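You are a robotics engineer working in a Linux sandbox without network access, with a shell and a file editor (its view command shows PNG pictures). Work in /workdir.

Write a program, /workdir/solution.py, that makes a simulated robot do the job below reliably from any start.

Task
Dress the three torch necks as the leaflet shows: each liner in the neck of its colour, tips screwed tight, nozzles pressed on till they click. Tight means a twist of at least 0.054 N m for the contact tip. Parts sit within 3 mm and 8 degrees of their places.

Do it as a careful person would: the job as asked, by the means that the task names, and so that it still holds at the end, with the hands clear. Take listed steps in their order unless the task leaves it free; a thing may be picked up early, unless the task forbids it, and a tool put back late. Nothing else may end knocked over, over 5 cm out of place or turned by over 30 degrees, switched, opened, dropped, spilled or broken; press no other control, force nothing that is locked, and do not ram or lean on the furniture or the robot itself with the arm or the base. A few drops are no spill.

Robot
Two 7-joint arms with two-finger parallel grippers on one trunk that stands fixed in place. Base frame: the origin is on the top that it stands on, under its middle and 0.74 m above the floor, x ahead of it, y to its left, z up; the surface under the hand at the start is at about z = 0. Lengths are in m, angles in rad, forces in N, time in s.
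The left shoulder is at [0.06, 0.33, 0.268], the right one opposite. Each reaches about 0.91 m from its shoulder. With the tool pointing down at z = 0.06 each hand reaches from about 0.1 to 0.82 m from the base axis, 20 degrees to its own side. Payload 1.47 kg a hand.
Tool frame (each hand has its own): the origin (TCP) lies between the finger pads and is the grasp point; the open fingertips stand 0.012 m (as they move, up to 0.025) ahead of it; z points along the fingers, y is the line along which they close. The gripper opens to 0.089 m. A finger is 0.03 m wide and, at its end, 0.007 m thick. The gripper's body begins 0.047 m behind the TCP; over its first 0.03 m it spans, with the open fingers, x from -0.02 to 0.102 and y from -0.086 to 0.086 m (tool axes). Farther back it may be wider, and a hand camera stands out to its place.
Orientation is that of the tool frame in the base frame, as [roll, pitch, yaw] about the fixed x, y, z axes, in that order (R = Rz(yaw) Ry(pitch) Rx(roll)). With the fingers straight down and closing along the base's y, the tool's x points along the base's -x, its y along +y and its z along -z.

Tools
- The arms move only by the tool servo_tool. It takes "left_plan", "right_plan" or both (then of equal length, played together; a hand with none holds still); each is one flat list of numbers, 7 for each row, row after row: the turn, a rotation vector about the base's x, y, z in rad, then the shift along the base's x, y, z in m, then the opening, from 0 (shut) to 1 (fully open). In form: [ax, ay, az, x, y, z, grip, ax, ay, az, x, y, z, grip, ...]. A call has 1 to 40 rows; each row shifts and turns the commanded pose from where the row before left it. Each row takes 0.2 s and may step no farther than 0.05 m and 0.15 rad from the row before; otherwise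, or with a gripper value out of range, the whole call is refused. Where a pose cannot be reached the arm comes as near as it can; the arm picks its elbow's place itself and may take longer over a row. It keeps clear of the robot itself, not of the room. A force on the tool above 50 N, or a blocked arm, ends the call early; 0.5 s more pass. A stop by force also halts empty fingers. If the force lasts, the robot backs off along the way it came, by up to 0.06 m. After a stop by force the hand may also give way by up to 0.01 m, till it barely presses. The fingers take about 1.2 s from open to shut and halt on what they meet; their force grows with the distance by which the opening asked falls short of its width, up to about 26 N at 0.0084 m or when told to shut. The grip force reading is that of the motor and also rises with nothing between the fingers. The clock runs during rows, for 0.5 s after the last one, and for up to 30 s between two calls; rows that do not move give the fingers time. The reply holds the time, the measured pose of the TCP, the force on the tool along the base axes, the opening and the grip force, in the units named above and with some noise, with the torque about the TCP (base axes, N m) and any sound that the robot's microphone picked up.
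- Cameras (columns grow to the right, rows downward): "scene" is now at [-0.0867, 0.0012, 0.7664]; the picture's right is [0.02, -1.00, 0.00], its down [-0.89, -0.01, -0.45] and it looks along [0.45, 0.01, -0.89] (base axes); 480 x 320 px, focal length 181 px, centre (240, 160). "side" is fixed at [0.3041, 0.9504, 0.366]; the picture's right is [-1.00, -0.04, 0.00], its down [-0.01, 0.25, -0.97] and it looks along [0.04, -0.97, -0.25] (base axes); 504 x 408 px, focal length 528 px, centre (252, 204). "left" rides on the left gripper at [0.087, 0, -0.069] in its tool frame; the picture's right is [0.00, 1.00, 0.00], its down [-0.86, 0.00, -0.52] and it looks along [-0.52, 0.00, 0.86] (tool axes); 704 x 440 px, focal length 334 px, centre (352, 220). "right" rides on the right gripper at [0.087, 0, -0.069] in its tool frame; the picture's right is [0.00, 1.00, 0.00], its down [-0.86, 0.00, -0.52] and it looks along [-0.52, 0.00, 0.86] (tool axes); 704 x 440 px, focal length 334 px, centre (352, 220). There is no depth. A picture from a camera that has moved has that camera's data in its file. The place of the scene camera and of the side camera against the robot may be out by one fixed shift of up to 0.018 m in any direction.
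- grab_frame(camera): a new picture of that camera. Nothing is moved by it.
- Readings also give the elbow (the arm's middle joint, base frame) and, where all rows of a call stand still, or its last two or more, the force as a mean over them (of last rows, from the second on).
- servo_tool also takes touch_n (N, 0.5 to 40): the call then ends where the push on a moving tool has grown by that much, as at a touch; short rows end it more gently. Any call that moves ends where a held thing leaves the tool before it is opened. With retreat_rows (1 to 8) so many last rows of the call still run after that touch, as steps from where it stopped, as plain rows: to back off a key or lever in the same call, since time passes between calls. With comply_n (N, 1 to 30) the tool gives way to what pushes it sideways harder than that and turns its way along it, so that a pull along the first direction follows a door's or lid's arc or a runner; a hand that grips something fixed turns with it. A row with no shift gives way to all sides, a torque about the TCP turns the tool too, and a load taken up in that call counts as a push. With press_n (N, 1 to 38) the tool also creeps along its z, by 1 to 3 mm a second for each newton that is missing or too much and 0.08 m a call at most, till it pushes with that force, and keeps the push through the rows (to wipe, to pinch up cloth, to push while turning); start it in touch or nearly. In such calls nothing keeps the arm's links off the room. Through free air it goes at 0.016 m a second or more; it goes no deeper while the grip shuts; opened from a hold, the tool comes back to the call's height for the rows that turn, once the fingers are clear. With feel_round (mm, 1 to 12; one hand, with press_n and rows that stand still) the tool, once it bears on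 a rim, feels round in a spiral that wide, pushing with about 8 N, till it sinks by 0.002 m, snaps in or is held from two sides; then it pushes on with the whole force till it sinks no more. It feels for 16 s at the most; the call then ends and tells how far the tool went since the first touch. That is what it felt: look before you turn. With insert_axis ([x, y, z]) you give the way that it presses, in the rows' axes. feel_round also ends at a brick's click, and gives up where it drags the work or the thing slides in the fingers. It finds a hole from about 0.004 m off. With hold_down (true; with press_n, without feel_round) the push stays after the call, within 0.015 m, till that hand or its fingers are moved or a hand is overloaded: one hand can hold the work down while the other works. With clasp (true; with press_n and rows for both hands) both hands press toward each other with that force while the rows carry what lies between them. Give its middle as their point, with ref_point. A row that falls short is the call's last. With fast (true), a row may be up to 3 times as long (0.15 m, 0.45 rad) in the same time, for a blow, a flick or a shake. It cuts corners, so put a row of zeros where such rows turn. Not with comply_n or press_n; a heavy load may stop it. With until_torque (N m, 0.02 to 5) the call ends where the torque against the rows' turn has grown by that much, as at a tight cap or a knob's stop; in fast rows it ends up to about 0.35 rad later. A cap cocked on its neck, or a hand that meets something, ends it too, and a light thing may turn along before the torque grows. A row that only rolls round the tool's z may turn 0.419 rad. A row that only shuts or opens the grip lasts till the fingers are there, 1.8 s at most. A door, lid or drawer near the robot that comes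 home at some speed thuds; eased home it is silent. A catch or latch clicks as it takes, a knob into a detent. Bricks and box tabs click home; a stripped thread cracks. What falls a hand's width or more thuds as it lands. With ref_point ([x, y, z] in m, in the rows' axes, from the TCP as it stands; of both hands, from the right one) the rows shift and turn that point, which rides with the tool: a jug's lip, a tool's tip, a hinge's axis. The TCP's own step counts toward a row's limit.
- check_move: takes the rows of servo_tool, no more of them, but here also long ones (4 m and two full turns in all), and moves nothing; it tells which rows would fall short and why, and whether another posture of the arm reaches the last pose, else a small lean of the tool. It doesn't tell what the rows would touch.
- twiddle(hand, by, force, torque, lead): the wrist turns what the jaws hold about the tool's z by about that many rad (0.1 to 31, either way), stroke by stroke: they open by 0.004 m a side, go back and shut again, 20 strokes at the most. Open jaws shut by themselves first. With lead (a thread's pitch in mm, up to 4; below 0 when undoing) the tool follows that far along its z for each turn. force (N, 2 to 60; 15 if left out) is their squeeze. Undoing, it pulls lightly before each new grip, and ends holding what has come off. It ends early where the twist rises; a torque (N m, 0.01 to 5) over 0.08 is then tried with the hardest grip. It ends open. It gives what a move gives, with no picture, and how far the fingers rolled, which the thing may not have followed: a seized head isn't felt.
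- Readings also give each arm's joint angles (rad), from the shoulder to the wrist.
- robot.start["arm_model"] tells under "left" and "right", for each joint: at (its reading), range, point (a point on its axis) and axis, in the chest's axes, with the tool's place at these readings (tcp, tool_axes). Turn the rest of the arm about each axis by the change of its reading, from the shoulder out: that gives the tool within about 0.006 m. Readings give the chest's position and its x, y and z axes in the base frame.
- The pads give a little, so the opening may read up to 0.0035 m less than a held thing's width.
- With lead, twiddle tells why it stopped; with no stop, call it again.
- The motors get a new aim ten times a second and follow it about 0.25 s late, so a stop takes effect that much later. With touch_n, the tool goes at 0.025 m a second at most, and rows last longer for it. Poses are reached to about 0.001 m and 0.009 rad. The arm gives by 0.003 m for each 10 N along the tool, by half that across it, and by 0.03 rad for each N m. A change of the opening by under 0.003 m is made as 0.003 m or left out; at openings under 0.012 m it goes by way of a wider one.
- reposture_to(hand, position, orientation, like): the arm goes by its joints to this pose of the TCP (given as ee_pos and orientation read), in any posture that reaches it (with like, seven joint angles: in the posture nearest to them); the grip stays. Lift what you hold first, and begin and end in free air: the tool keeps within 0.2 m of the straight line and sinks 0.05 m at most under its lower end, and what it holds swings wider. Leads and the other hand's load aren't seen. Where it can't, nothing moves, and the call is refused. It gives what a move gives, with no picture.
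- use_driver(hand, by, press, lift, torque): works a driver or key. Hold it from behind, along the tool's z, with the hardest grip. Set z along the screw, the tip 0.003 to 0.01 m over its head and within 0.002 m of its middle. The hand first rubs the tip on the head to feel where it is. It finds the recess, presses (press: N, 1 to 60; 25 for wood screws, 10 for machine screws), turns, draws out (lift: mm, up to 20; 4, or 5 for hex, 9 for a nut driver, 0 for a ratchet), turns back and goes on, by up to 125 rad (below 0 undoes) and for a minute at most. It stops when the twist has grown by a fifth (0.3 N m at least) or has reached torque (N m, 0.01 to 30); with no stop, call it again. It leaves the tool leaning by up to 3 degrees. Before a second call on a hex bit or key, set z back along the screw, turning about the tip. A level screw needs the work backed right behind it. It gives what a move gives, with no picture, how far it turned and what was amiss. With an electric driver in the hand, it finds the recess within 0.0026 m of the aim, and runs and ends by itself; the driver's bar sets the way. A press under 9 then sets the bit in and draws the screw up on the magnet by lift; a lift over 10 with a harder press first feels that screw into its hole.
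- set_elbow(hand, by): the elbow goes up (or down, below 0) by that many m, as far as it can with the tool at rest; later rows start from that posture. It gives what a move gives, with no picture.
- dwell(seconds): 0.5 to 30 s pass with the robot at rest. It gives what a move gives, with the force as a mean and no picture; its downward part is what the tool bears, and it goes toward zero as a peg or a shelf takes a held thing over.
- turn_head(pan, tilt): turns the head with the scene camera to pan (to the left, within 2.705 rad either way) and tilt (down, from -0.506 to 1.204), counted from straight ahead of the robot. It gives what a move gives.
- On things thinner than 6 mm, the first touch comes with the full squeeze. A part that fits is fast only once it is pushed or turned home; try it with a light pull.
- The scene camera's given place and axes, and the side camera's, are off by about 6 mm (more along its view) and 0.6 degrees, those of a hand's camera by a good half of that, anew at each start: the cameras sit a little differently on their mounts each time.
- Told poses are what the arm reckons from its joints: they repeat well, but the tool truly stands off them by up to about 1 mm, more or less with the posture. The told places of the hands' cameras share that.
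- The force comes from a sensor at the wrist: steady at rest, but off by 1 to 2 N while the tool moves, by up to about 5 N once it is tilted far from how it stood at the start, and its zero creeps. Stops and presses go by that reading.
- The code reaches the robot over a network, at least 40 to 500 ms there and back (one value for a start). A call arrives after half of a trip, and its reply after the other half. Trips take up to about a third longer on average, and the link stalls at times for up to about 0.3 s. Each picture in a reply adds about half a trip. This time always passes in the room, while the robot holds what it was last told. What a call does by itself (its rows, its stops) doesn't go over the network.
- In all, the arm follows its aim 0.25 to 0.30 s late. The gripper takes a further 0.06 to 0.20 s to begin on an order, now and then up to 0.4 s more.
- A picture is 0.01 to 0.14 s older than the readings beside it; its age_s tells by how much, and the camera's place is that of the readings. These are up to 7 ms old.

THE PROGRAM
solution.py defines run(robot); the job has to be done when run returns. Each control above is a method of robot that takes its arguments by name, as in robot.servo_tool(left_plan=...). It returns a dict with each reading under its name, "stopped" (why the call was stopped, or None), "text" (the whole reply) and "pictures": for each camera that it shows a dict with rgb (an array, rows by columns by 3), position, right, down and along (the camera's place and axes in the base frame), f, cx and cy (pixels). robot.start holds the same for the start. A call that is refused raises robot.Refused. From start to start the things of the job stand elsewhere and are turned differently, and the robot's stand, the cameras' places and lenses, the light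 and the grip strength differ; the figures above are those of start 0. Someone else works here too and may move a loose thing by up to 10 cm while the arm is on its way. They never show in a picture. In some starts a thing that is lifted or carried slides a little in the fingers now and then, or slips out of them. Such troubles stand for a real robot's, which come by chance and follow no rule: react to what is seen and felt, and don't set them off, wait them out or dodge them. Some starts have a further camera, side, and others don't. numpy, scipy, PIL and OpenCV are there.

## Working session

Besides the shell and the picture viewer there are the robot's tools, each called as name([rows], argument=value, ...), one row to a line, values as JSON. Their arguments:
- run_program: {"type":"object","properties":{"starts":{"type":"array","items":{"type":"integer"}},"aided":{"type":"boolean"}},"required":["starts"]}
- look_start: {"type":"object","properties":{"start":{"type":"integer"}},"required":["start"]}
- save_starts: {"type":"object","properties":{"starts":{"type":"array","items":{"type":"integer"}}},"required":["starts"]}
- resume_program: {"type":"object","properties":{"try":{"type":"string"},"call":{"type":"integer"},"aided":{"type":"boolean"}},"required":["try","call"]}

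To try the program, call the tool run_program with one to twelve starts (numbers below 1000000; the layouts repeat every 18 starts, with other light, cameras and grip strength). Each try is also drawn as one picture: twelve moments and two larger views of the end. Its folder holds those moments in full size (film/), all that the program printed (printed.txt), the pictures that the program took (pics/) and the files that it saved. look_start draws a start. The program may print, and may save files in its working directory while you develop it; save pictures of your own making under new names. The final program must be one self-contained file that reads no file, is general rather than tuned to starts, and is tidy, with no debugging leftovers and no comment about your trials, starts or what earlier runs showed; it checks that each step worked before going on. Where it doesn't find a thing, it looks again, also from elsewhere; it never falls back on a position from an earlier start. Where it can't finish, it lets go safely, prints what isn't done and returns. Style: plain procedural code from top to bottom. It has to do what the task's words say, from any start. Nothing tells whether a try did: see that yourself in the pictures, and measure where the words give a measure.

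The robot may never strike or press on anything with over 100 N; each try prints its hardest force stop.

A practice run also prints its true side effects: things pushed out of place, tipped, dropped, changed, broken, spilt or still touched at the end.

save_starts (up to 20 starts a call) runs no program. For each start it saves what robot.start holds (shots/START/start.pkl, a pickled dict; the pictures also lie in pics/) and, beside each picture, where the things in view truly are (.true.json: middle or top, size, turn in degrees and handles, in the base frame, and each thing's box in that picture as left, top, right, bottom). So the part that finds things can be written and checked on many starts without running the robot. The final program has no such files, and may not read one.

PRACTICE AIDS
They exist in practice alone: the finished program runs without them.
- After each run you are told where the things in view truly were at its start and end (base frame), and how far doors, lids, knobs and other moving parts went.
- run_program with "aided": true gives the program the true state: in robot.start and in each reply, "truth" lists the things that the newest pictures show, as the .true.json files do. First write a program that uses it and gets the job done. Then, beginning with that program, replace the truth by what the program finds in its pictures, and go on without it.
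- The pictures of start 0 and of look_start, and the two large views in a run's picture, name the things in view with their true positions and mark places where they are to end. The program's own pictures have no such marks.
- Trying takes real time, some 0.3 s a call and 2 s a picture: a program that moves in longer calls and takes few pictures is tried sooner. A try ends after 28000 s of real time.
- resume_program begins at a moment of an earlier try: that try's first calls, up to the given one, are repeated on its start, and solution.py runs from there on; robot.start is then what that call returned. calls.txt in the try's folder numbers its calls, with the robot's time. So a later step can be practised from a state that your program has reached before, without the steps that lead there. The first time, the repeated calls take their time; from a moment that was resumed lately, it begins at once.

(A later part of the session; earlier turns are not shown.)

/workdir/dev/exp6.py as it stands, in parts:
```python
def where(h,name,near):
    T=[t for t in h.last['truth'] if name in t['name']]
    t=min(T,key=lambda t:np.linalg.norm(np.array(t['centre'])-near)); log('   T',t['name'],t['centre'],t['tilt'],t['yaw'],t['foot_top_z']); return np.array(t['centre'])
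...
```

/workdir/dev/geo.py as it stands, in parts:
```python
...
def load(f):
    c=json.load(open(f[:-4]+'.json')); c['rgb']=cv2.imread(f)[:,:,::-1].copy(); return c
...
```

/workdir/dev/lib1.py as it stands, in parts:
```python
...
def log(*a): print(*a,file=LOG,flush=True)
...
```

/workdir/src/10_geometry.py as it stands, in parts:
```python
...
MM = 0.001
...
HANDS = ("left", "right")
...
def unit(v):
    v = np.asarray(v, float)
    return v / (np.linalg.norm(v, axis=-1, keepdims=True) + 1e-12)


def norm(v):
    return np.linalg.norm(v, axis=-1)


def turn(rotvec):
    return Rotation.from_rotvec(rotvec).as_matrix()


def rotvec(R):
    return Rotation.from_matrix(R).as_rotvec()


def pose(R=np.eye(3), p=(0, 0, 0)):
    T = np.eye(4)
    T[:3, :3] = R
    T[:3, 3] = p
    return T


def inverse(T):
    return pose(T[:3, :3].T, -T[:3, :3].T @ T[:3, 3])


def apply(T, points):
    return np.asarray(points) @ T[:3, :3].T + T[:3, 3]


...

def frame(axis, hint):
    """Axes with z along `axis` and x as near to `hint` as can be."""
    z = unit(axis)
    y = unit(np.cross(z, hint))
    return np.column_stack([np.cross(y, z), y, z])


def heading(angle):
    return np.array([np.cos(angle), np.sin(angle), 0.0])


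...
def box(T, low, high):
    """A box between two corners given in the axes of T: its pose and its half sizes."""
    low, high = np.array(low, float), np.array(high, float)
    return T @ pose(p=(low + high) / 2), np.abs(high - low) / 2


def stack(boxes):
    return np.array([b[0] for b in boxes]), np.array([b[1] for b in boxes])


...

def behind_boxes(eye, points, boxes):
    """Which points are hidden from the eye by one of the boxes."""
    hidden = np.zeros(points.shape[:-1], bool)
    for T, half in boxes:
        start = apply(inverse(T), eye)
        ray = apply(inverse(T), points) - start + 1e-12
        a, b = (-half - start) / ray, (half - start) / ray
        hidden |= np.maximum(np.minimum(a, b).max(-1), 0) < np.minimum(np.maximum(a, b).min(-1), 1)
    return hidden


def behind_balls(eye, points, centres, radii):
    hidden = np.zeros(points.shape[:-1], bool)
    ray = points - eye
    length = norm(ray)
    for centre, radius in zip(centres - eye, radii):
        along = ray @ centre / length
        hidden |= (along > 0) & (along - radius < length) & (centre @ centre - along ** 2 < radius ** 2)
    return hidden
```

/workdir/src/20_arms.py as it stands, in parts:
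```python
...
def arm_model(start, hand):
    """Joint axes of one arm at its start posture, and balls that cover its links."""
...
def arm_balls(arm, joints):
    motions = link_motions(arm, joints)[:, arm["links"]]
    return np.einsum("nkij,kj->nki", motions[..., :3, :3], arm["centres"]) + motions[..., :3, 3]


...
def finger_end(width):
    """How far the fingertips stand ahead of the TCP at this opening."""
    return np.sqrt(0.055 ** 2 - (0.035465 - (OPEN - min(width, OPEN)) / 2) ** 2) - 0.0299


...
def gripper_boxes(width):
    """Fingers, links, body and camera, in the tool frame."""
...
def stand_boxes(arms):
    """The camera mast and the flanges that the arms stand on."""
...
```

View /workdir/v/m.png

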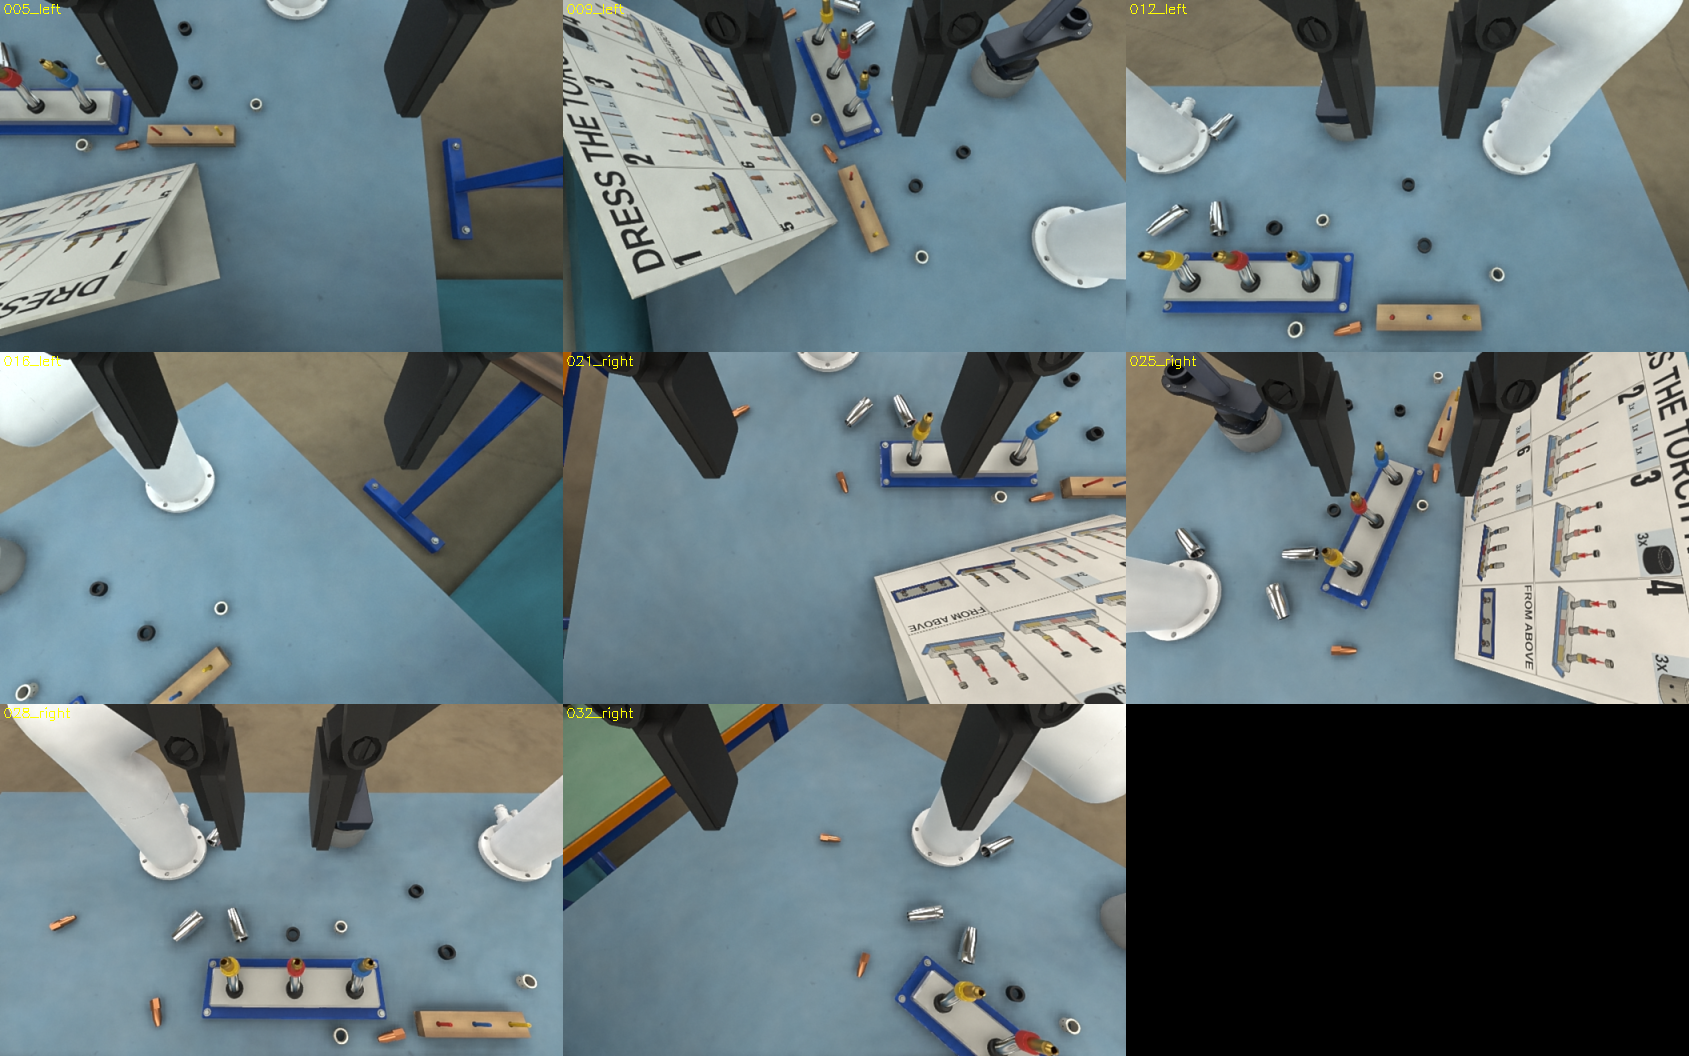

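```bash
cd /workdir; cat > src/30_shapes.py <<'EOF'


# ---------------------------------------------------------------- shapes of the parts

# Outer profile from foot to top as (height, radius), and the bores at the foot and at the top, in mm.
LINER = ([(0, 2.5), (50, 2.5)], (0, 0))
SHAPES = {
    "blue liner": LINER, "red liner": LINER, "yellow liner": LINER,
    "ring": ([(0, 11.5), (12, 11.5)], (7.3, 7.3)),
    "diffuser": ([(0, 10), (14, 10)], (7.3, 7.3)),
    "tip": ([(0, 6.8), (14, 6.8), (14, 6), (25.4, 6), (37, 3.2)], (4.5, 0)),
    "nozzle": ([(0, 12.8), (12, 12.8), (12, 12), (32, 12), (54, 9.3)], (0, 7.6)),
    "collar": ([(77, 11.2), (92, 11.2)], (0, 0)),
    "stem": ([(92, 6.85), (117, 6.85), (118.5, 5.65), (118.5, 4.25), (127, 4.0)], (0, 0)),
}


def profile(kind):
    return np.array(SHAPES[kind][0], float) * MM


def length(kind):
    return profile(kind)[-1, 0]


def radius(kind):
    return profile(kind)[:, 1].max()


def middle(kind, T):
    return apply(T, length(kind) / 2 * Z)


def part_box(kind, T, margin=0.0):
    r = radius(kind) + margin
    return box(T, [-r, -r, profile(kind)[0, 0] - margin], [r, r, length(kind) + margin])


def flipped(kind, T):
    """The same room taken up, end for end."""
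    return T @ pose(turn(np.pi * X), length(kind) * Z)


def inside_solid(kind, points, eyes):
    """Whether the way from each point to its eye leads through the solid; all in the solid's axes."""
    heights, radii = profile(kind).T
    rays = eyes[:, None] - points
    nearest = -(points[..., :2] * rays[..., :2]).sum(-1) / ((rays[..., :2] ** 2).sum(-1) + 1e-12)
    steps = np.concatenate([nearest[..., None], (heights - points[..., 2:]) / (rays[..., 2:] + 1e-12)], axis=-1)
    probes = points[..., None, :] + steps[..., None] * rays[..., None, :]
    wall = np.interp(probes[..., 2], heights + np.linspace(-1e-6, 1e-6, len(heights)), radii, left=0, right=0)
    return ((steps > 1e-4) & (steps < 1) & (norm(probes[..., :2]) < wall - 0.2 * MM)).any(-1)


def contour(kind, eyes, spacing):
    """Points on the edges that a round solid shows to each eye, their directions, which are seen, which bound it."""
    corners = profile(kind)
    bearing, distance = np.arctan2(eyes[:, 1], eyes[:, 0])[:, None], norm(eyes[:, :2])[:, None] + 1e-9
    points, tangents, seen, bounding = [], [], [], []

    def add(angles, r, h, tangent, visible, outer):
        c, s = np.cos(angles), np.sin(angles)
        points.append(np.stack([r * c, r * s, h + 0 * c], -1))
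        tangents.append(np.stack([tangent[0] * c - tangent[1] * s, tangent[0] * s + tangent[1] * c, tangent[2] + 0 * c], -1))
        seen.append(np.broadcast_to(visible, c.shape))
        bounding.append(np.broadcast_to(outer, c.shape))

    for low, high in zip(corners, corners[1:]):
        count = int((high[0] - low[0]) / spacing)
        if count:
            h, r = (low + (np.arange(count)[:, None] + 0.5) / count * (high - low)).T
            slope = (high[1] - low[1]) / (high[0] - low[0])
            cosine = (r + (eyes[:, 2:] - h) * slope) / distance
            for side in (1, -1):
                add(bearing + side * np.arccos(np.clip(cosine, -1, 1)), r, h, (slope, 0, 1), np.abs(cosine) < 1, True)
    faces = unit(np.diff(np.vstack([corners[0] * [1, 0], corners, corners[-1] * [1, 0]]), axis=0))
    for (h, r), below, above in zip(corners, faces, faces[1:]):
        if below[1] * above[0] - below[0] * above[1] > 0.4:
            angles = bearing + np.linspace(0, 2 * np.pi, max(8, int(6.28 * r / spacing)), endpoint=False)
            facing = [face[0] * (distance * np.cos(angles - bearing) - r) - face[1] * (eyes[:, 2:] - h) > 0
                      for face in (below, above)]
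            add(angles, r, h, (0, 1, 0), facing[0] | facing[1], facing[0] != facing[1])
    for bore, h, side in zip(np.array(SHAPES[kind][1]) * MM, corners[[0, -1], 0], (-1, 1)):
        if bore:
            angles = bearing + np.linspace(0, 2 * np.pi, max(8, int(4 * bore / spacing)), endpoint=False)
            add(angles, bore, h, (0, 1, 0), side * (eyes[:, 2:] - h) > 0.3 * distance, False)
    return tuple(np.concatenate(column, axis=1) for column in (points, tangents, seen, bounding))
EOF
cat > src/40_vision.py <<'EOF'


# ---------------------------------------------------------------- pictures and edges

CAMERA = pose(turn(-0.54314 * Y) @ turn(np.pi / 2 * Z), [0.08665, 0, -0.0697])


def make_view(picture, mount, width):
    """A hand camera's picture with the camera's and the tool's pose."""
    axes = turn(rotvec(np.array([picture["right"], picture["down"], picture["along"]]).T))
    tool = pose(axes, picture["position"]) @ inverse(CAMERA)
    rgb = cv2.GaussianBlur(np.asarray(picture["rgb"], np.float32) / 255, (0, 0), 0.6)
    return {"rgb": rgb, "tool": tool, "camera": tool @ mount, "width": width, "f": picture["f"],
            "centre": np.array([picture["cx"], picture["cy"]]) - 0.5, "boxes": [], "balls": ([], [])}


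def eye(view):
    return view["camera"][:3, 3]


def project(view, points):
    q = apply(inverse(view["camera"]), points)
    return q[..., :2] / np.maximum(q[..., 2:], 1e-3) * view["f"] + view["centre"]


def rays(view, uv):
    flat = (np.asarray(uv) - view["centre"]) / view["f"]
    return unit(np.concatenate([flat, np.ones_like(flat[..., :1])], -1) @ view["camera"][:3, :3].T)


def on_level(view, uv, height):
    """Where the lines of sight through these pixels meet a level plane."""
    along = rays(view, uv)
    return eye(view) + along * (height - eye(view)[2]) / np.minimum(along[..., 2:], -1e-3)


def in_picture(view, uv, border=3):
    return ((uv > border) & (uv < 2 * view["centre"] - border)).all(-1)


def in_sight(view, points):
    """Which points lie in the picture and are hidden by nothing known."""
    return (in_picture(view, project(view, points)) & ~behind_boxes(eye(view), points, view["boxes"])
            & ~behind_balls(eye(view), points, *view["balls"]))


def sample(image, uv, how=cv2.INTER_LINEAR):
    uv = np.clip(uv, -9, 9999).astype(np.float32)
    return cv2.remap(image, uv[..., 0], uv[..., 1], how, borderMode=cv2.BORDER_REPLICATE)


def image_edges(view, points, tangents):
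    """Pixels of edge points, and the directions across the edges there."""
    uv = project(view, points)
    along = unit(project(view, points + tangents * 1e-4) - uv)
    return uv, along[..., ::-1] * [1, -1]


def find_edges(view, uv, normals, reach):
    """How far along each normal the likeliest edge lies, and how strong it is."""
    steps = np.arange(-reach - 1, reach + 1.01, 0.5)
    line = uv[:, None] + steps[None, :, None] * normals[:, None]
    along = (normals[:, ::-1] * [1, -1])[:, None]
    values = sum(sample(view["rgb"], line + k * along, cv2.INTER_CUBIC) for k in (-1, 0, 1)) / 3
    slope = norm(values[:, 2:] - values[:, :-2])
    steps = steps[1:-1]
    peak = (slope[:, 1:-1] >= slope[:, :-2]) & (slope[:, 1:-1] >= slope[:, 2:])
    merit = peak * np.sqrt(slope[:, 1:-1]) * np.exp(-0.7 * (steps[1:-1] / reach) ** 2)
    best = merit.argmax(1) + 1
    a, b, c = (slope[np.arange(len(uv)), best + k] for k in (-1, 0, 1))
    return steps[best] + 0.5 * np.clip(0.5 * (a - c) / (a - 2 * b + c - 1e-9), -1, 1), b * (merit.max(1) > 0)


def fit_edges(items, spread, reaches):
    """Adjust unknowns, expected near zero within `spread`, till the items' edges lie on those in the pictures.

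    An item is a view, a function that gives its edges for a pose, and a function that gives its pose for the
    unknowns. Returns the unknowns and, for each item, the share of its edges that were found.
    """
    spread = np.array(spread, float)
    x = np.zeros(len(spread))
    for reach in reaches:
        slopes, offsets, weights, counts = [np.zeros((0, len(x)))], [[]], [[]], []
        for view, edges, place in items:
            T = place(x * spread)
            points, tangents = edges(view, T)
            counts.append(len(points))
            if len(points):
                uv, normals = image_edges(view, apply(T, points), tangents @ T[:3, :3].T)
                offset, strength = find_edges(view, uv, normals, reach)
                moved = [project(view, apply(place((x + 0.01 * d) * spread), points)) for d in np.eye(len(x))]
                slopes.append(((np.array(moved) - uv) * normals).sum(-1).T / 0.01)
                offsets.append(offset)
                weights.append(np.clip(strength / 0.04 - 0.3, 0, 1))
        J, offset, weight = np.vstack(slopes), np.concatenate(offsets), np.concatenate(weights)
        step = np.zeros(len(x))
        for _ in range(6):
            w = weight / (1 + ((offset - J @ step) / (0.2 + 0.25 * reach)) ** 2) ** 2
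            step = np.linalg.solve(J.T @ (w[:, None] * J) + np.eye(len(x)), J.T @ (w * offset) - x)
        x += step
    found = np.split(weight * (np.abs(offset - J @ step) < 0.9), np.cumsum(counts)[:-1])
    return x * spread, [share.sum() / max(len(share), 12) for share in found]


def finger_edges(view, T):
    """Straight edges of the two fingers that the hand's own camera sees against the room."""
    lines = [((16, 7, -16.9), (16, 7, -5.4), 16), ((16, 2.8, -2.93), (16, 5.8, -2.93), 5),
             ((9, 0, -1.97), (-9, 0, -1.97), 16), ((-14.15, 0, -8), (-14.15, 0, -30), 16)]
    if view["width"] < 0.06:
        lines += [((7.9, 13, -11.9), (7.9, 11.5, -11.9), 5), ((7.9, 14, -13.9), (7.9, 14, -25.9), 16)]
    points = np.vstack([np.linspace(a, b, n) for a, b, n in lines]) * MM + [0, view["width"] / 2, finger_end(view["width"])]
    tangents = np.vstack([np.tile(unit(np.subtract(b, a)), (n, 1)) for a, b, n in lines])
    return np.vstack([points, points * [1, -1, 1]]), np.vstack([tangents, tangents * [1, -1, 1]])


def camera_mount(views):
    """Where the camera truly sits on its hand, from the fingers' edges in views taken with the told mount."""
    def mount(x):
        return CAMERA @ pose(turn(x[3:]), x[:3])

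    def contrast(x):
        total = 0
        for view in views:
            T = view["camera"] @ inverse(mount(x))
            points, tangents = finger_edges(view, T)
            uv, normals = image_edges(view, apply(T, points), tangents @ T[:3, :3].T)
            inner, outer = np.sort([sample(view["rgb"], (uv + k * normals)[None])[0].max(-1) for k in (-3, 3)], axis=0)
            total += np.clip(np.log((outer + 0.02) / (inner + 0.02)), 0, 0.7).mean()
        return total

    shifts = np.arange(-8, 8.1, 1.6) * MM
    first = max((np.array([a, b, c, 0, 0, 0]) for a in shifts for b in shifts for c in shifts[1::2]), key=contrast)
    items = [(view, finger_edges, lambda x, view=view: view["camera"] @ inverse(mount(first + x))) for view in views]
    x, found = fit_edges(items, [0.01] * 3 + [0.01] * 3, (5, 4, 3, 2, 1.5, 1.5))
    return mount(first + x), np.mean(found)
EOF
sed -i 's/^def behind_balls(eye, points, centres, radii):/def behind_balls(eye, points, centres, radii):/; s/for centre, radius in zip(centres - eye, radii):/for centre, size in zip(np.reshape(centres, (-1, 3)) - eye, radii):/; s/(along - radius < length) \& (centre @ centre - along \*\* 2 < radius \*\* 2)/(along - size < distance) \& (centre @ centre - along ** 2 < size ** 2)/; s/    length = norm(ray)/    distance = norm(ray)/; s/ray @ centre \/ length/ray @ centre \/ distance/' src/10_geometry.py
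cat > dev/load.py <<'EOF'
import pickle,glob,time,json,sys,os
for f in sorted(glob.glob('/workdir/src/*.py')): exec(compile(open(f).read(),f,'exec'))
np.set_printoptions(suppress=True,linewidth=200)
def mvec(M):
    D=inverse(CAMERA)@M; return (np.r_[D[:3,3],rotvec(D[:3,:3])]*1000).round(2)
def mount_of(m):
    m=np.array(m)*1e-3
    return CAMERA@pose(turn(m[3:]),m[:3])
def truths(layout):
    T={}
    for f in glob.glob(f'/workdir/shots/{layout%18}/pics/*.true.json'):
        for t in json.load(open(f))['things']: T[(t['name'],tuple(t['centre']))]=t
    out=[]
    for t in T.values():
        n=t['name']; k=n.replace(' wire','') if 'liner' in n else n.split()[-1]
        if k=='leaflet': out.append((k,t)); continue
        a=heading(np.radians(t['yaw'])) if t['tilt']>45 else Z
        out.append((k,pose(frame(a,X if a[2] else Z),np.array(t['centre'])-a*length(k)/2)))
    return out
def bgr(view,sc=1): return cv2.resize((np.clip(view['rgb'][...,::-1],0,1)*255).astype(np.uint8),None,fx=sc,fy=sc,interpolation=cv2.INTER_CUBIC)
def dots(im,uv,sc=1,col=(0,0,255),r=0):
    for u in (np.reshape(uv,(-1,2))+.5)*sc-.5:
        if abs(u).max()<1e4: cv2.circle(im,(int(round(u[0])),int(round(u[1]))),r,col,-1)
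def drawbox(im,view,b,sc=1,col=(0,255,0)):
    T,h=b; C=np.array([[i,j,k] for i in(-1,1) for j in(-1,1) for k in(-1,1)])
    P=apply(T,C*h)
    if apply(inverse(view['camera']),P)[:,2].min()<.01: return
    uv=project(view,P)
    for i in range(8):
        for j in range(i):
            if abs(C[i]-C[j]).sum()==2: cv2.line(im,tuple(((uv[i]*sc+.5)).astype(int)),tuple((uv[j]*sc+.5).astype(int)),col,1,cv2.LINE_AA)
def tile(ims,cols):
    h=max(i.shape[0] for i in ims); w=max(i.shape[1] for i in ims); M=np.zeros((-(-len(ims)//cols)*h,cols*w,3),np.uint8)
    for k,i in enumerate(ims): M[k//cols*h:k//cols*h+i.shape[0],k%cols*w:k%cols*w+i.shape[1]]=i
    return M
EOF
cat > /tmp/t.py <<'EOF'
exec(open('/workdir/dev/load.py').read())
print(CAMERA.round(3))
for s in (0,20,29,31,33):
    am,D=pickle.load(open(f'runs/007_start{s}/data.pkl','rb'))
    for h in HANDS:
        V=[make_view(p,CAMERA,r[h+'_grip_width']) for tag,hand,r,p in D if hand==h and tag=='survey']
        t=time.time(); M,q=camera_mount(V); print(s,h,mvec(M),round(q,2),round(time.time()-t,2),[v['width'] for v in V],'halves',mvec(camera_mount(V[:2])[0]),mvec(camera_mount(V[2:])[0]))
EOF
OMP_NUM_THREADS=1 python /tmp/t.py
```

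```text
[[ 0.    -0.856 -0.517  0.087]
 [ 1.     0.     0.     0.   ]
 [ 0.    -0.517  0.856 -0.07 ]
 [ 0.     0.     0.     1.   ]]
0 left [-2.83  2.25 -1.63  1.31  2.53 -2.46] 0.98 0.75 [0.0888, 0.0452, 0.03, 0.0888] halves [-2.87  2.54 -1.66  4.21  2.8  -2.75] [-2.64  1.72 -1.59 -4.29  1.1  -1.76]
0 right [ 2.44  2.6   5.39  2.51 -7.44  2.66] 0.98 0.67 [0.0888, 0.0452, 0.03, 0.0888] halves [ 2.45  2.75  5.26  4.29 -7.45  2.71] [ 2.41  2.3   5.57 -0.68 -7.21  2.57]
20 left [ 2.95 -1.54 -5.68  4.9   4.84  6.66] 0.97 0.66 [0.0887, 0.0449, 0.0299, 0.0887] halves [ 2.78 -1.61 -5.41  4.09  5.86  6.2 ] [ 3.17 -1.89 -5.74  1.71  2.96  6.54]
20 right [ 0.8   2.25 -5.55  2.1  -0.48  1.04] 0.99 0.65 [0.0887, 0.0452, 0.0299, 0.0884] halves [ 0.86  2.57 -5.63  5.13 -1.04  0.88] [ 0.62  1.88 -5.48 -1.5   1.1   1.04]
29 left [-0.31 -1.83  4.17  4.05 -0.3  -1.91] 0.98 0.62 [0.0888, 0.0445, 0.0296, 0.0888] halves [-0.26 -1.87  4.19  3.63 -0.52 -1.45] [-0.33 -1.94  4.2   3.13 -0.34 -2.27]
29 right [-2.52  1.05  2.46  1.99  1.84 -0.17] 1.0 0.63 [0.0888, 0.0452, 0.0304, 0.0888] halves [-2.49  0.77  2.6  -0.8   1.73  0.07] [-2.51  1.25  2.35  4.06  1.63 -0.31]
31 left [-5.98  0.5  -2.78  3.93  6.42 -1.89] 0.98 0.63 [0.0887, 0.0452, 0.0299, 0.0884] halves [-6.13  0.74 -2.88  6.41  7.58 -2.23] [-5.76  0.06 -2.63 -0.43  4.55 -1.65]
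31 right [ 2.22  0.   -0.17 -7.2   0.09  3.16] 0.98 0.64 [0.0887, 0.0449, 0.0296, 0.0887] halves [ 2.23  0.44 -0.46 -2.68 -0.1   3.05] [ 2.23 -0.07 -0.05 -8.01  0.02  3.32]
33 left [ 2.35 -1.39 -4.55  7.89  3.68 -0.19] 0.99 0.63 [0.0889, 0.0451, 0.0299, 0.0884] halves [ 2.52 -1.41 -4.6   7.83  2.68  0.5 ] [ 2.39 -1.74 -4.34  4.7   3.   -0.56]
33 right [ 3.1  -1.34 -3.21 -5.37  0.08 -1.94] 1.0 0.6 [0.0889, 0.0451, 0.0299, 0.0889] halves [ 3.12 -0.99 -3.38 -2.08 -0.12 -2.05] [ 3.09 -1.5  -3.09 -6.93  0.24 -1.74]
```

```bash
cd /workdir; cat > dev/survdata.py <<'EOF'
def survey_views(s):
    am,D=pickle.load(open(f'/workdir/runs/007_start{s}/data.pkl','rb'))
    st=pickle.load(open(f'/workdir/shots/{s%18}/start.pkl','rb')); st=dict(st,arm_model=am); arms={k:arm_model(st,k) for k in HANDS}
    M={h:camera_mount([make_view(p,CAMERA,r[h+'_grip_width']) for tag,hand,r,p in D if hand==h and tag=='survey'])[0] for h in HANDS}
    V=[]
    for tag,h,r,p in D:
        if tag!='survey': continue
        v=make_view(p,M[h],r[h+'_grip_width'])
        v['boxes']=stand_boxes(arms)+[(v['tool']@b[0],b[1]) for b in gripper_boxes(v['width'])[:6]]
        v['balls']=(np.vstack([arm_balls(arms[k],r[k+'_joint angles'])[0][arms[k]['links']<(5 if k==h else 9)] for k in HANDS]),np.concatenate([arms[k]['radii'][arms[k]['links']<(5 if k==h else 9)] for k in HANDS]))
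        V.append(v)
    return V
EOF
cat > /tmp/t.py <<'EOF'
exec(open('/workdir/dev/load.py').read()); exec(open('/workdir/dev/survdata.py').read())
import matplotlib; matplotlib.use('Agg'); import matplotlib.pyplot as plt
EOF
python /tmp/t.py; cat > /tmp/t.py <<'EOF'
exec(open('/workdir/dev/load.py').read()); exec(open('/workdir/dev/survdata.py').read())
S={}
ALL={s:survey_views(s) for s in (0,20,29,31,33)}
pickle.dump(ALL,open('/tmp/surv.pkl','wb'))
for s,V in ALL.items():
    tr=truths(s); nb=[T for k,T in tr if k=='blue liner'][0][:3,3]; N=nb*[1,1,0]+[-.065,-.25,0]
    out=[]
    for v in V:
        g=np.stack(np.meshgrid(np.arange(0,.5,.01),np.arange(-.45,.45,.01),[0.]),-1).reshape(-1,3); g=g[in_sight(v,g)]
        L=np.log(sample(v['rgb'],project(v,g)[None])[0]+.02); tab=np.median(L,0); out.append((np.exp(tab)*255).astype(int).tolist())
        def add(k,P):
            P=P[in_sight(v,P)]
            if len(P): S.setdefault(k,[]).append(np.log(sample(v['rgb'],project(v,P)[None])[0]+.02)-tab)
        add('table',g[g[:,0]<.2])
        rs=np.random.RandomState(0)
        for k,T in tr:
            if k=='leaflet': continue
            n=60; h=rs.uniform(.15,.85,n)*length(k); 
            if 'liner' in k: h=rs.uniform(.025,.047,n)
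            a=rs.uniform(0,6.28,n); r=np.interp(h,*profile(k).T)*(.8 if k in('ring','diffuser') else .5 if 'liner' not in k else .1)
            add(k,apply(T,np.c_[r*np.cos(a),r*np.sin(a),h]))
        for k,dy in(('cblue',.085),('cred',0),('cyellow',-.085)):
            a=np.linspace(0,6.28,20); P=N+np.c_[.009*np.cos(a),dy+.009*np.sin(a),.092+0*a]; d=eye(v)-N-[0,dy,0]
            add(k,P[(P-N-[0,dy,0])[:,:2]@unit(d[:2])>.004])
            add('brass',N+np.c_[0*a,0*a+dy,np.linspace(.105,.12,20)])
        add('wood',nb*[1,1,0]+np.c_[rs.uniform(-.012,.012,30),rs.uniform(-.07,.07,30),np.full(30,.022)])
        add('bar',N+np.c_[rs.uniform(.0,.04,30),rs.uniform(-.11,.11,30),np.full(30,.032)])
        add('plate',N+np.c_[rs.uniform(.0,.04,30),rs.choice([-.129,.129],30),np.full(30,.006)])
    print(s,out)
for k,v in S.items():
    L=np.vstack(v); F=np.c_[L.mean(1),L[:,0]-L[:,2],L[:,1]-(L[:,0]+L[:,2])/2]
    print('%-13s'%k,*[n+str(np.percentile(F[:,i],[5,25,50,75,95]).round(2)) for i,n in enumerate(('lum','warm','green'))])
EOF
OMP_NUM_THREADS=1 python /tmp/t.py
```

```text
0 [[115, 139, 148], [111, 134, 142], [116, 141, 150], [128, 155, 165], [113, 132, 141], [109, 128, 136], [123, 143, 152], [119, 139, 148]]
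20 [[109, 136, 148], [115, 143, 154], [121, 151, 165], [118, 149, 162], [120, 142, 149], [115, 135, 143], [127, 150, 159], [116, 137, 146]]
29 [[111, 141, 155], [112, 143, 157], [116, 148, 163], [130, 166, 183], [122, 147, 158], [122, 146, 157], [127, 152, 163], [123, 148, 159]]
31 [[128, 151, 161], [121, 143, 153], [128, 151, 160], [139, 164, 175], [124, 153, 165], [124, 153, 164], [120, 148, 160], [131, 162, 174]]
33 [[130, 153, 162], [123, 144, 152], [124, 145, 154], [134, 157, 166], [134, 159, 169], [129, 154, 164], [133, 159, 170], [125, 149, 159]]
table         lum[-0.19 -0.03  0.01  0.05  0.1 ] warm[-0.03 -0.02 -0.01  0.    0.02] green[-0.01 -0.01 -0.    0.    0.01]
blue liner    lum[-0.72 -0.59 -0.4  -0.27 -0.15] warm[-0.68 -0.37 -0.18  0.02  0.35] green[-0.13 -0.12 -0.1  -0.08 -0.02]
ring          lum[-1.96 -1.39 -1.04 -0.84 -0.61] warm[-0.04  0.11  0.18  0.23  0.29] green[-0.07 -0.05 -0.04 -0.02  0.01]
diffuser      lum[-0.58 -0.26 -0.01  0.24  0.4 ] warm[0.22 0.29 0.32 0.35 0.41] green[-0.04 -0.03 -0.03 -0.02 -0.01]
red liner     lum[-0.94 -0.8  -0.56 -0.44 -0.22] warm[0.91 1.17 1.29 1.39 1.56] green[-0.46 -0.33 -0.28 -0.21 -0.1 ]
yellow liner  lum[-0.53 -0.42 -0.29 -0.14 -0.  ] warm[1.05 1.24 1.39 1.48 1.79] green[0.14 0.23 0.29 0.33 0.48]
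tip           lum[-0.68 -0.33 -0.11  0.07  0.21] warm[0.76 0.91 0.99 1.06 1.15] green[-0.09 -0.07 -0.06 -0.05 -0.03]
nozzle        lum[-0.49 -0.19  0.07  0.38  0.55] warm[0.18 0.27 0.3  0.34 0.42] green[-0.06 -0.05 -0.04 -0.03 -0.01]
cred          lum[-0.74 -0.67 -0.62 -0.57 -0.48] warm[1.3  1.37 1.41 1.47 1.53] green[-0.55 -0.53 -0.51 -0.49 -0.45]
brass         lum[-1.75 -0.56 -0.33 -0.14  0.11] warm[0.91 1.02 1.1  1.2  1.64] green[0.1  0.15 0.17 0.2  0.25]
cyellow       lum[-0.43 -0.36 -0.31 -0.27 -0.2 ] warm[1.6  1.75 1.81 1.88 2.02] green[0.41 0.49 0.51 0.54 0.6 ]
wood          lum[-0.24 -0.04  0.02  0.06  0.11] warm[0.66 0.74 0.75 0.77 0.89] green[-0.07 -0.01 -0.    0.    0.02]
bar           lum[-0.58  0.08  0.18  0.23  0.29] warm[0.31 0.33 0.34 0.35 0.37] green[-0.04 -0.04 -0.03 -0.03 -0.02]
plate         lum[-0.81 -0.73 -0.64  0.12  0.21] warm[-1.12 -1.02 -0.89  0.32  0.35] green[-0.14 -0.1  -0.08 -0.03 -0.02]
cblue         lum[-0.58 -0.52 -0.49 -0.42 -0.35] warm[-1.   -0.92 -0.86 -0.78 -0.59] green[-0.01  0.03  0.05  0.07  0.09]Traceback (most recent call last):
  File "/tmp/t.py", line 2, in <module>
    import matplotlib; matplotlib.use('Agg'); import matplotlib.pyplot as plt
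    ^^^^^^^^^^^^^^^^^
ModuleNotFoundError: No module named 'matplotlib'
```

```bash
cd /workdir; python - <<'EOF'
s=open('src/10_geometry.py').read()
i=s.index('def behind_boxes')
s=s[:i]+'''def box_hits(origin, directions, T, half):
    """How far the rays run till they meet the box; infinite where they miss."""
    start = apply(inverse(T), origin)
    along = directions @ T[:3, :3] + 1e-12
    a, b = (-half - start) / along, (half - start) / along
    enter, leave = np.minimum(a, b).max(-1), np.maximum(a, b).min(-1)
    return np.where((enter < leave) & (enter > 0), enter, np.inf)


def ball_hits(origin, directions, centre, size):
    along = directions @ (centre - origin)
    depth = size ** 2 - norm(centre - origin) ** 2 + along ** 2
    return np.where((depth > 0) & (along > size), along - np.sqrt(np.abs(depth)), np.inf)


def climb(score, starts, spread, rounds=5, count=80):
    """The best row found by trying rows ever closer around the best ones so far, and its score."""
    random = np.random.default_rng(len(starts))
    rows = np.array(starts, float)
    for level in range(rounds):
        leaders = rows[np.argsort(-score(rows))[:max(1, 6 - 2 * level)]]
        tries = leaders[np.arange(count) % len(leaders)]
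        rows = np.vstack([leaders, tries + random.normal(size=tries.shape) * spread * 0.6 ** level])
    scores = score(rows)
    return rows[scores.argmax()], scores.max()
'''
s=s.replace('''def frame(axis, hint):
    """Axes with z along `axis` and x as near to `hint` as can be."""
    z = unit(axis)
    y = unit(np.cross(z, hint))
    return np.column_stack([np.cross(y, z), y, z])''','''def frame(axis, hint=(0.6, 0.48, 0.64)):
    """Axes with z along `axis` and x as near to `hint` as can be."""
    z = unit(axis)
    y = unit(np.cross(z, hint))
    return np.stack([np.cross(y, z), y, z], axis=-1)''')
s=s.replace('''def heading(angle):''','''def ramp(values, zero, one):
    return np.clip((values - zero) / (one - zero), 0, 1)


def grid(*axes):
    return np.stack(np.meshgrid(*axes, indexing="ij"), axis=-1)


def heading(angle):''').replace("return np.array([np.cos(angle), np.sin(angle), 0.0])","return np.stack([np.cos(angle), np.sin(angle), 0.0 * angle], axis=-1)")
open('src/10_geometry.py','w').write(s)

s=open('src/40_vision.py').read()
s=s.replace(''', "boxes": [], "balls": ([], [])}''',''',
            "depth": np.full(rgb.shape[:2], np.inf, np.float32)}''')
a=s.index('def in_sight'); b=s.index('def sample')
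s=s[:a]+s[b:]
s=s.replace('''def image_edges(''','''def depth_picture(view, boxes, balls=()):
    """For each pixel, how far away the nearest of these things is."""
    rows, columns = view["rgb"].shape[:2]
    pixels = grid(np.arange(1, rows, 2) - 0.5, np.arange(1, columns, 2) - 0.5)[..., ::-1]
    directions = rays(view, pixels)
    depth = np.full(pixels.shape[:2], np.inf, np.float32)
    for T, half in boxes:
        uv = project(view, apply(T, grid(*[[-1, 1]] * 3).reshape(-1, 3) * half)) / 2
        low, high = np.clip([uv.min(0) - 1, uv.max(0) + 2], 0, 9999).astype(int)
        patch = np.s_[low[1]:high[1], low[0]:high[0]]
        depth[patch] = np.minimum(depth[patch], box_hits(eye(view), directions[patch], T, half))
    for centre, size in balls:
        depth = np.minimum(depth, ball_hits(eye(view), directions, centre, size))
    depth = cv2.erode(np.minimum(depth, 9).astype(np.float32), np.ones((3, 3), np.uint8))
    return cv2.resize(depth, (columns, rows), interpolation=cv2.INTER_NEAREST)


def in_sight(view, points):
    """Which points lie in the picture and are hidden by nothing known."""
    uv = project(view, points)
    return in_picture(view, uv) & (norm(points - eye(view)) < sample(view["depth"], uv, cv2.INTER_NEAREST) + 2 * MM)


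def image_edges(''')
s=s.replace('''    uv = np.clip(uv, -9, 9999).astype(np.float32)
    return cv2.remap(image, uv[..., 0], uv[..., 1], how, borderMode=cv2.BORDER_REPLICATE)''','''    flat = np.clip(uv, -9, 9999).astype(np.float32).reshape(-1, 2)
    maps = np.resize(flat, (len(flat) // 256 + 1, 256, 2))
    values = cv2.remap(image, maps, None, how, borderMode=cv2.BORDER_REPLICATE)
    return values.reshape(-1, *image.shape[2:])[:len(flat)].reshape(*np.shape(uv)[:-1], *image.shape[2:])''')
s=s.replace('np.full(rgb.shape[:2], np.inf, np.float32)}','np.full(rgb.shape[:2], 9, np.float32)}')
s=s.replace('sample(view["rgb"], (uv + k * normals)[None])[0].max(-1)','sample(view["rgb"], uv + k * normals).max(-1)')
open('src/40_vision.py','w').write(s)
EOF
cat > src/45_colours.py <<'EOF'


# ---------------------------------------------------------------- colours

# Ranges of lightness, red over blue and green over both, as logarithms of the ratio to the table's colour.
COLOURS = {
    "table": ((-0.7, 0.6), (-0.1, 0.1), (-0.08, 0.08)),
    "black": ((-9, -0.6), (-0.3, 0.5), (-0.2, 0.15)),
    "plain": ((-9, 9), (0.13, 0.6), (-0.16, 0.1)),
    "paper": ((-0.35, 9), (0.16, 0.52), (-0.13, 0.07)),
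    "copper": ((-1.2, 9), (0.55, 1.5), (-0.2, 0.06)),
    "wood": ((-0.6, 9), (0.55, 1.0), (-0.1, 0.09)),
    "red": ((-9, 9), (0.5, 9), (-9, -0.19)),
    "yellow": ((-9, 9), (0.6, 9), (0.17, 9)),
    "blue": ((-9, 9), (-9, -0.15), (-0.3, 0.2)),
}
PAINT = {"blue liner": "blue", "red liner": "red", "yellow liner": "yellow",
         "ring": "black", "diffuser": "plain", "tip": "copper", "nozzle": "plain"}


def table_tint(views):
    """The table's colour as this camera shows it."""
    points = grid(np.arange(0.05, 0.5, 0.01), np.arange(-0.45, 0.45, 0.01), [0.0]).reshape(-1, 3)
    colours = [sample(view["rgb"], project(view, points))[in_sight(view, points)] for view in views]
    return np.log(np.median(np.vstack(colours), axis=0) + 0.02)


def likeness(view, colour):
    """For each pixel, from 0 to 1, how well it fits the named colour."""
    if "tones" not in view:
        r, g, b = cv2.split(np.log(view["rgb"] + 0.02) - view["tint"].astype(np.float32))
        light, warm, green = (r + g + b) / 3, r - b, g - (r + b) / 2
        table = (np.hypot(warm, green) < 0.06) & (np.abs(light) < 0.5)
        view["tones"] = [light - (np.median(light[table]) if table.mean() > 0.05 else 0), warm, green]
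    if colour not in view:
        view[colour] = np.ones_like(view["tones"][0])
        for tone, (low, high), soft in zip(view["tones"], COLOURS[colour], (0.12, 0.05, 0.03)):
            view[colour] *= ramp(tone, low - soft, low + soft) * ramp(tone, high + soft, high - soft)
    return view[colour]


def colour_at(views, colour, points):
    """How well the points fit the colour in the views that show them."""
    total, count = 0, 0
    for view in views:
        seen = in_sight(view, points)
        total = total + seen * sample(likeness(view, colour), project(view, points))
        count = count + seen
    return total / (count + 0.5)


def grain(view):
    """For each pixel, the direction across the edge there, as cosine and sine of twice its angle."""
    if "grain" not in view:
        image = cv2.GaussianBlur(np.sqrt(view["rgb"]), (0, 0), 0.5)
        dx, dy = (cv2.Sobel(image, cv2.CV_32F, *order, scale=1 / 8) for order in ((1, 0), (0, 1)))
        xx, yy, xy = ((a * b).sum(-1) for a, b in ((dx, dx), (dy, dy), (dx, dy)))
        view["grain"] = cv2.GaussianBlur(np.dstack([xx - yy, 2 * xy]) / (xx + yy + 0.018 ** 2)[..., None], (0, 0), 0.7)
    return view["grain"]
EOF
cat > src/50_room.py <<'EOF'


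# ---------------------------------------------------------------- the fixture, the block and the leaflet

COLLAR_TOP, STUD_TOP, NECK_PITCH, BLOCK_TOP, BLOCK_FLOOR = 0.092, 0.127, 0.085, 0.022, 0.004
LEAFLET_HALF, LEAFLET_SLANT, LEAFLET_LEAN = 0.21, 0.325, 0.61
PLAN_STEP = 0.003


def table_plan(height):
    return grid(np.arange(-0.05, 0.75, PLAN_STEP), np.arange(-0.6, 0.6, PLAN_STEP), [height])[:, :, 0]


def solid_edges(kind, spacing=1.5 * MM):
    """The edge function of a round solid, for fit_edges."""
    def edges(view, T):
        origin = apply(inverse(T), eye(view))[None]
        points, tangents, seen, _ = contour(kind, origin, spacing)
        keep = (seen & ~inside_solid(kind, points, origin))[0] & in_sight(view, apply(T, points[0]))
        return points[0, keep], tangents[0, keep]
    return edges


def find_necks(views):
    """The foot of each neck's axis on the table, by the colour of its collar; None unless they make a row."""
    plan, necks = table_plan(COLLAR_TOP - 0.007), {}
    for colour in ("blue", "red", "yellow"):
        top, low = (colour_at(views, colour, plan + k * Z) for k in (0.003, -0.003))
        fit = cv2.blur(top * low, (7, 7))
        fit -= cv2.blur(fit, (21, 21))
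        foot = plan[np.unravel_index(fit.argmax(), fit.shape)] * [1, 1, 0]
        items = [(view, solid_edges(kind), lambda x: pose(p=foot + x)) for view in views for kind in ("collar", "stem")]
        necks[colour] = foot + fit_edges(items, [4 * MM, 4 * MM, 1 * MM], (4, 3, 2, 1.5))[0] * [1, 1, 0]
    a, b, c = necks.values()
    gaps = np.sort(norm(np.array([a - b, b - c, c - a])))
    return necks if np.abs(gaps - np.array([1, 1, 2]) * NECK_PITCH).max() < 6 * MM else None


def fixture_boxes(views, necks):
    """The plate, the bar and the pipes, on that side of the row of necks where the bar is seen."""
    feet = np.array(list(necks.values()))
    row = np.linalg.svd(feet - feet.mean(0))[2][0]
    top = grid([0.036, 0.041], np.linspace(-0.11, 0.11, 12), [0.032]).reshape(-1, 3)
    T = max((pose(frame(Z, side * np.cross(row, Z)), feet.mean(0)) for side in (1, -1)),
            key=lambda T: colour_at(views, "paper", apply(T, top)).mean())
    pipes = [box(pose(T[:3, :3], foot), [-0.009, -0.013, 0], [0.038, 0.013, 0.07]) for foot in feet]
    return [box(T, [-0.025, -0.137, 0], [0.061, 0.137, 0.009]), box(T, [-0.008, -0.121, 0], [0.047, 0.121, 0.033])] + pipes


def find_block(views):
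    """The wooden block that holds the liners, as a box; None if there is none."""
    plan = table_plan(BLOCK_TOP)
    wood = cv2.morphologyEx((colour_at(views, "wood", plan) > 0.55).astype(np.uint8), cv2.MORPH_CLOSE, np.ones((5, 5)))
    _, labels, stats, _ = cv2.connectedComponentsWithStats(wood)
    if stats[1:, cv2.CC_STAT_AREA].max(initial=0) * PLAN_STEP ** 2 < 0.002:
        return None
    points = plan[labels == 1 + stats[1:, cv2.CC_STAT_AREA].argmax()] * [1, 1, 0]
    T = pose(frame(Z, np.linalg.svd(points - points.mean(0), full_matrices=False)[2][0]), points.mean(0))
    low, high = np.percentile(apply(inverse(T), points), [1, 99], axis=0)
    return box(T, low - [0.003, 0.002, 0], high + [0.003, 0.002, BLOCK_TOP])


def leaflet_fit(views, rows):
    """How well a leaning sheet with its foot at x, y and facing away along each heading fits the views."""
    sheet = grid(np.linspace(-0.97, 0.97, 9) * LEAFLET_HALF, np.linspace(0.015, 0.97, 6) * LEAFLET_SLANT).reshape(-1, 2)
    beside = grid(np.array([-1.03, 1.03]) * LEAFLET_HALF, np.linspace(0.02, 0.9, 7) * LEAFLET_SLANT).reshape(-1, 2)
    back = heading(rows[:, 2])[:, None]
    across, up = np.cross(Z, back), back * np.sin(LEAFLET_LEAN) + Z * np.cos(LEAFLET_LEAN)
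    foot = rows[:, None] * [1, 1, 0]
    inner, outer = (foot + places[:, :1] * across + places[:, 1:] * up for places in (sheet, beside))
    front = foot - 0.005 * back + np.linspace(-1, 1, 15)[:, None] * LEAFLET_HALF * across
    around = colour_at(views, "paper", np.concatenate([outer, front], axis=1))
    return colour_at(views, "paper", inner).mean(1) - around.mean(1) - colour_at(views, "table", inner).mean(1)


def find_leaflet(views):
    """The standing leaflet as a slab behind its face; None if there is none."""
    starts = grid(np.arange(0.2, 0.75, 0.04), np.arange(-0.45, 0.5, 0.09), np.linspace(-0.8, 0.8, 5)).reshape(-1, 3)
    (x, y, bearing), fit = climb(lambda rows: leaflet_fit(views, rows), starts, [0.03, 0.05, 0.2], 8, 120)
    T = pose(turn(bearing * Z) @ turn(LEAFLET_LEAN * Y), [x, y, 0])
    return box(T, [-0.004, -LEAFLET_HALF - 0.006, -0.004], [0.1, LEAFLET_HALF + 0.006, LEAFLET_SLANT + 0.01]) if fit > 0.25 else None
EOF
python - <<'EOF'
s=open('/workdir/dev/survdata.py').read()
a=s.index("        v['boxes']"); b=s.index("        V.append")
s=s[:a]+'''        v['boxes']=stand_boxes(arms)+[(v['tool']@b[0],b[1]) for b in gripper_boxes(v['width'])[:7]]
        v['balls']=[(c,rad+.008) for k in HANDS for c,rad,l in zip(arm_balls(arms[k],r[k+'_joint angles'])[0],arms[k]['radii'],arms[k]['links']) if l<5 or k!=h]
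        v['depth']=depth_picture(v,v['boxes'],v['balls']); v['hand']=h
'''+s[b:].replace("    return V","""    for h in HANDS:
        t=table_tint([v for v in V if v['hand']==h])
        for v in V:
            if v['hand']==h: v['tint']=t
    return V""")
open('/workdir/dev/survdata.py','w').write(s)
EOF
cat > /tmp/t.py <<'EOF'
exec(open('/workdir/dev/load.py').read()); exec(open('/workdir/dev/survdata.py').read())
ALL={}
for s in (0,20,29,31,33):
    t=time.time(); V=survey_views(s); t1=time.time()
    tr=truths(s); nb=[T for k,T in tr if k=='blue liner'][0][:3,3]; N=nb*[1,1,0]+[-.065,-.25,0]; lf=[T for k,T in tr if k=='leaflet'][0]
    necks=find_necks(V); t2=time.time(); print(s,{k:((v-N)*1000).round(1) for k,v in necks.items()})
    F=fixture_boxes(V,necks); B=find_block(V); t3=time.time(); Lf=find_leaflet(V); t4=time.time()
    print('  block',((B[0][:3,3]-nb)*1000).round(1),(B[1]*1000).round(1),B[0][:2,0].round(3),'leaflet',apply(Lf[0],[-Lf[1][0]+.004,0,-Lf[1][2]+.004]).round(3),np.degrees(np.arctan2(Lf[0][1,0],Lf[0][0,0])).round(1),lf['centre'],lf['yaw']+90,np.diff([t,t1,t2,t3,t4]).round(1))
    ALL[s]=(V,necks,F,B,Lf)
    if s==29:
        ims=[]
        for v in V[:3]+V[4:7]:
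            im=bgr(v); im[v['depth']<8]//=2
            for b in F+[B,Lf]: drawbox(im,v,b)
            ims.append(im[::-1,::-1])
        cv2.imwrite('v/m.png',cv2.resize(tile(ims,3),None,fx=.8,fy=.8,interpolation=cv2.INTER_AREA))
    for v in V:
        for k in list(COLOURS)+['tones','grain']: v.pop(k,None)
pickle.dump(ALL,open('/tmp/surv.pkl','wb'))
EOF
OMP_NUM_THREADS=1 python /tmp/t.py
```

```text
Traceback (most recent call last):
  File "/tmp/t.py", line 6, in <module>
    necks=find_necks(V); t2=time.time(); print(s,{k:((v-N)*1000).round(1) for k,v in necks.items()})
                                                                                     ^^^^^^^^^^^
AttributeError: 'NoneType' object has no attribute 'items'
```

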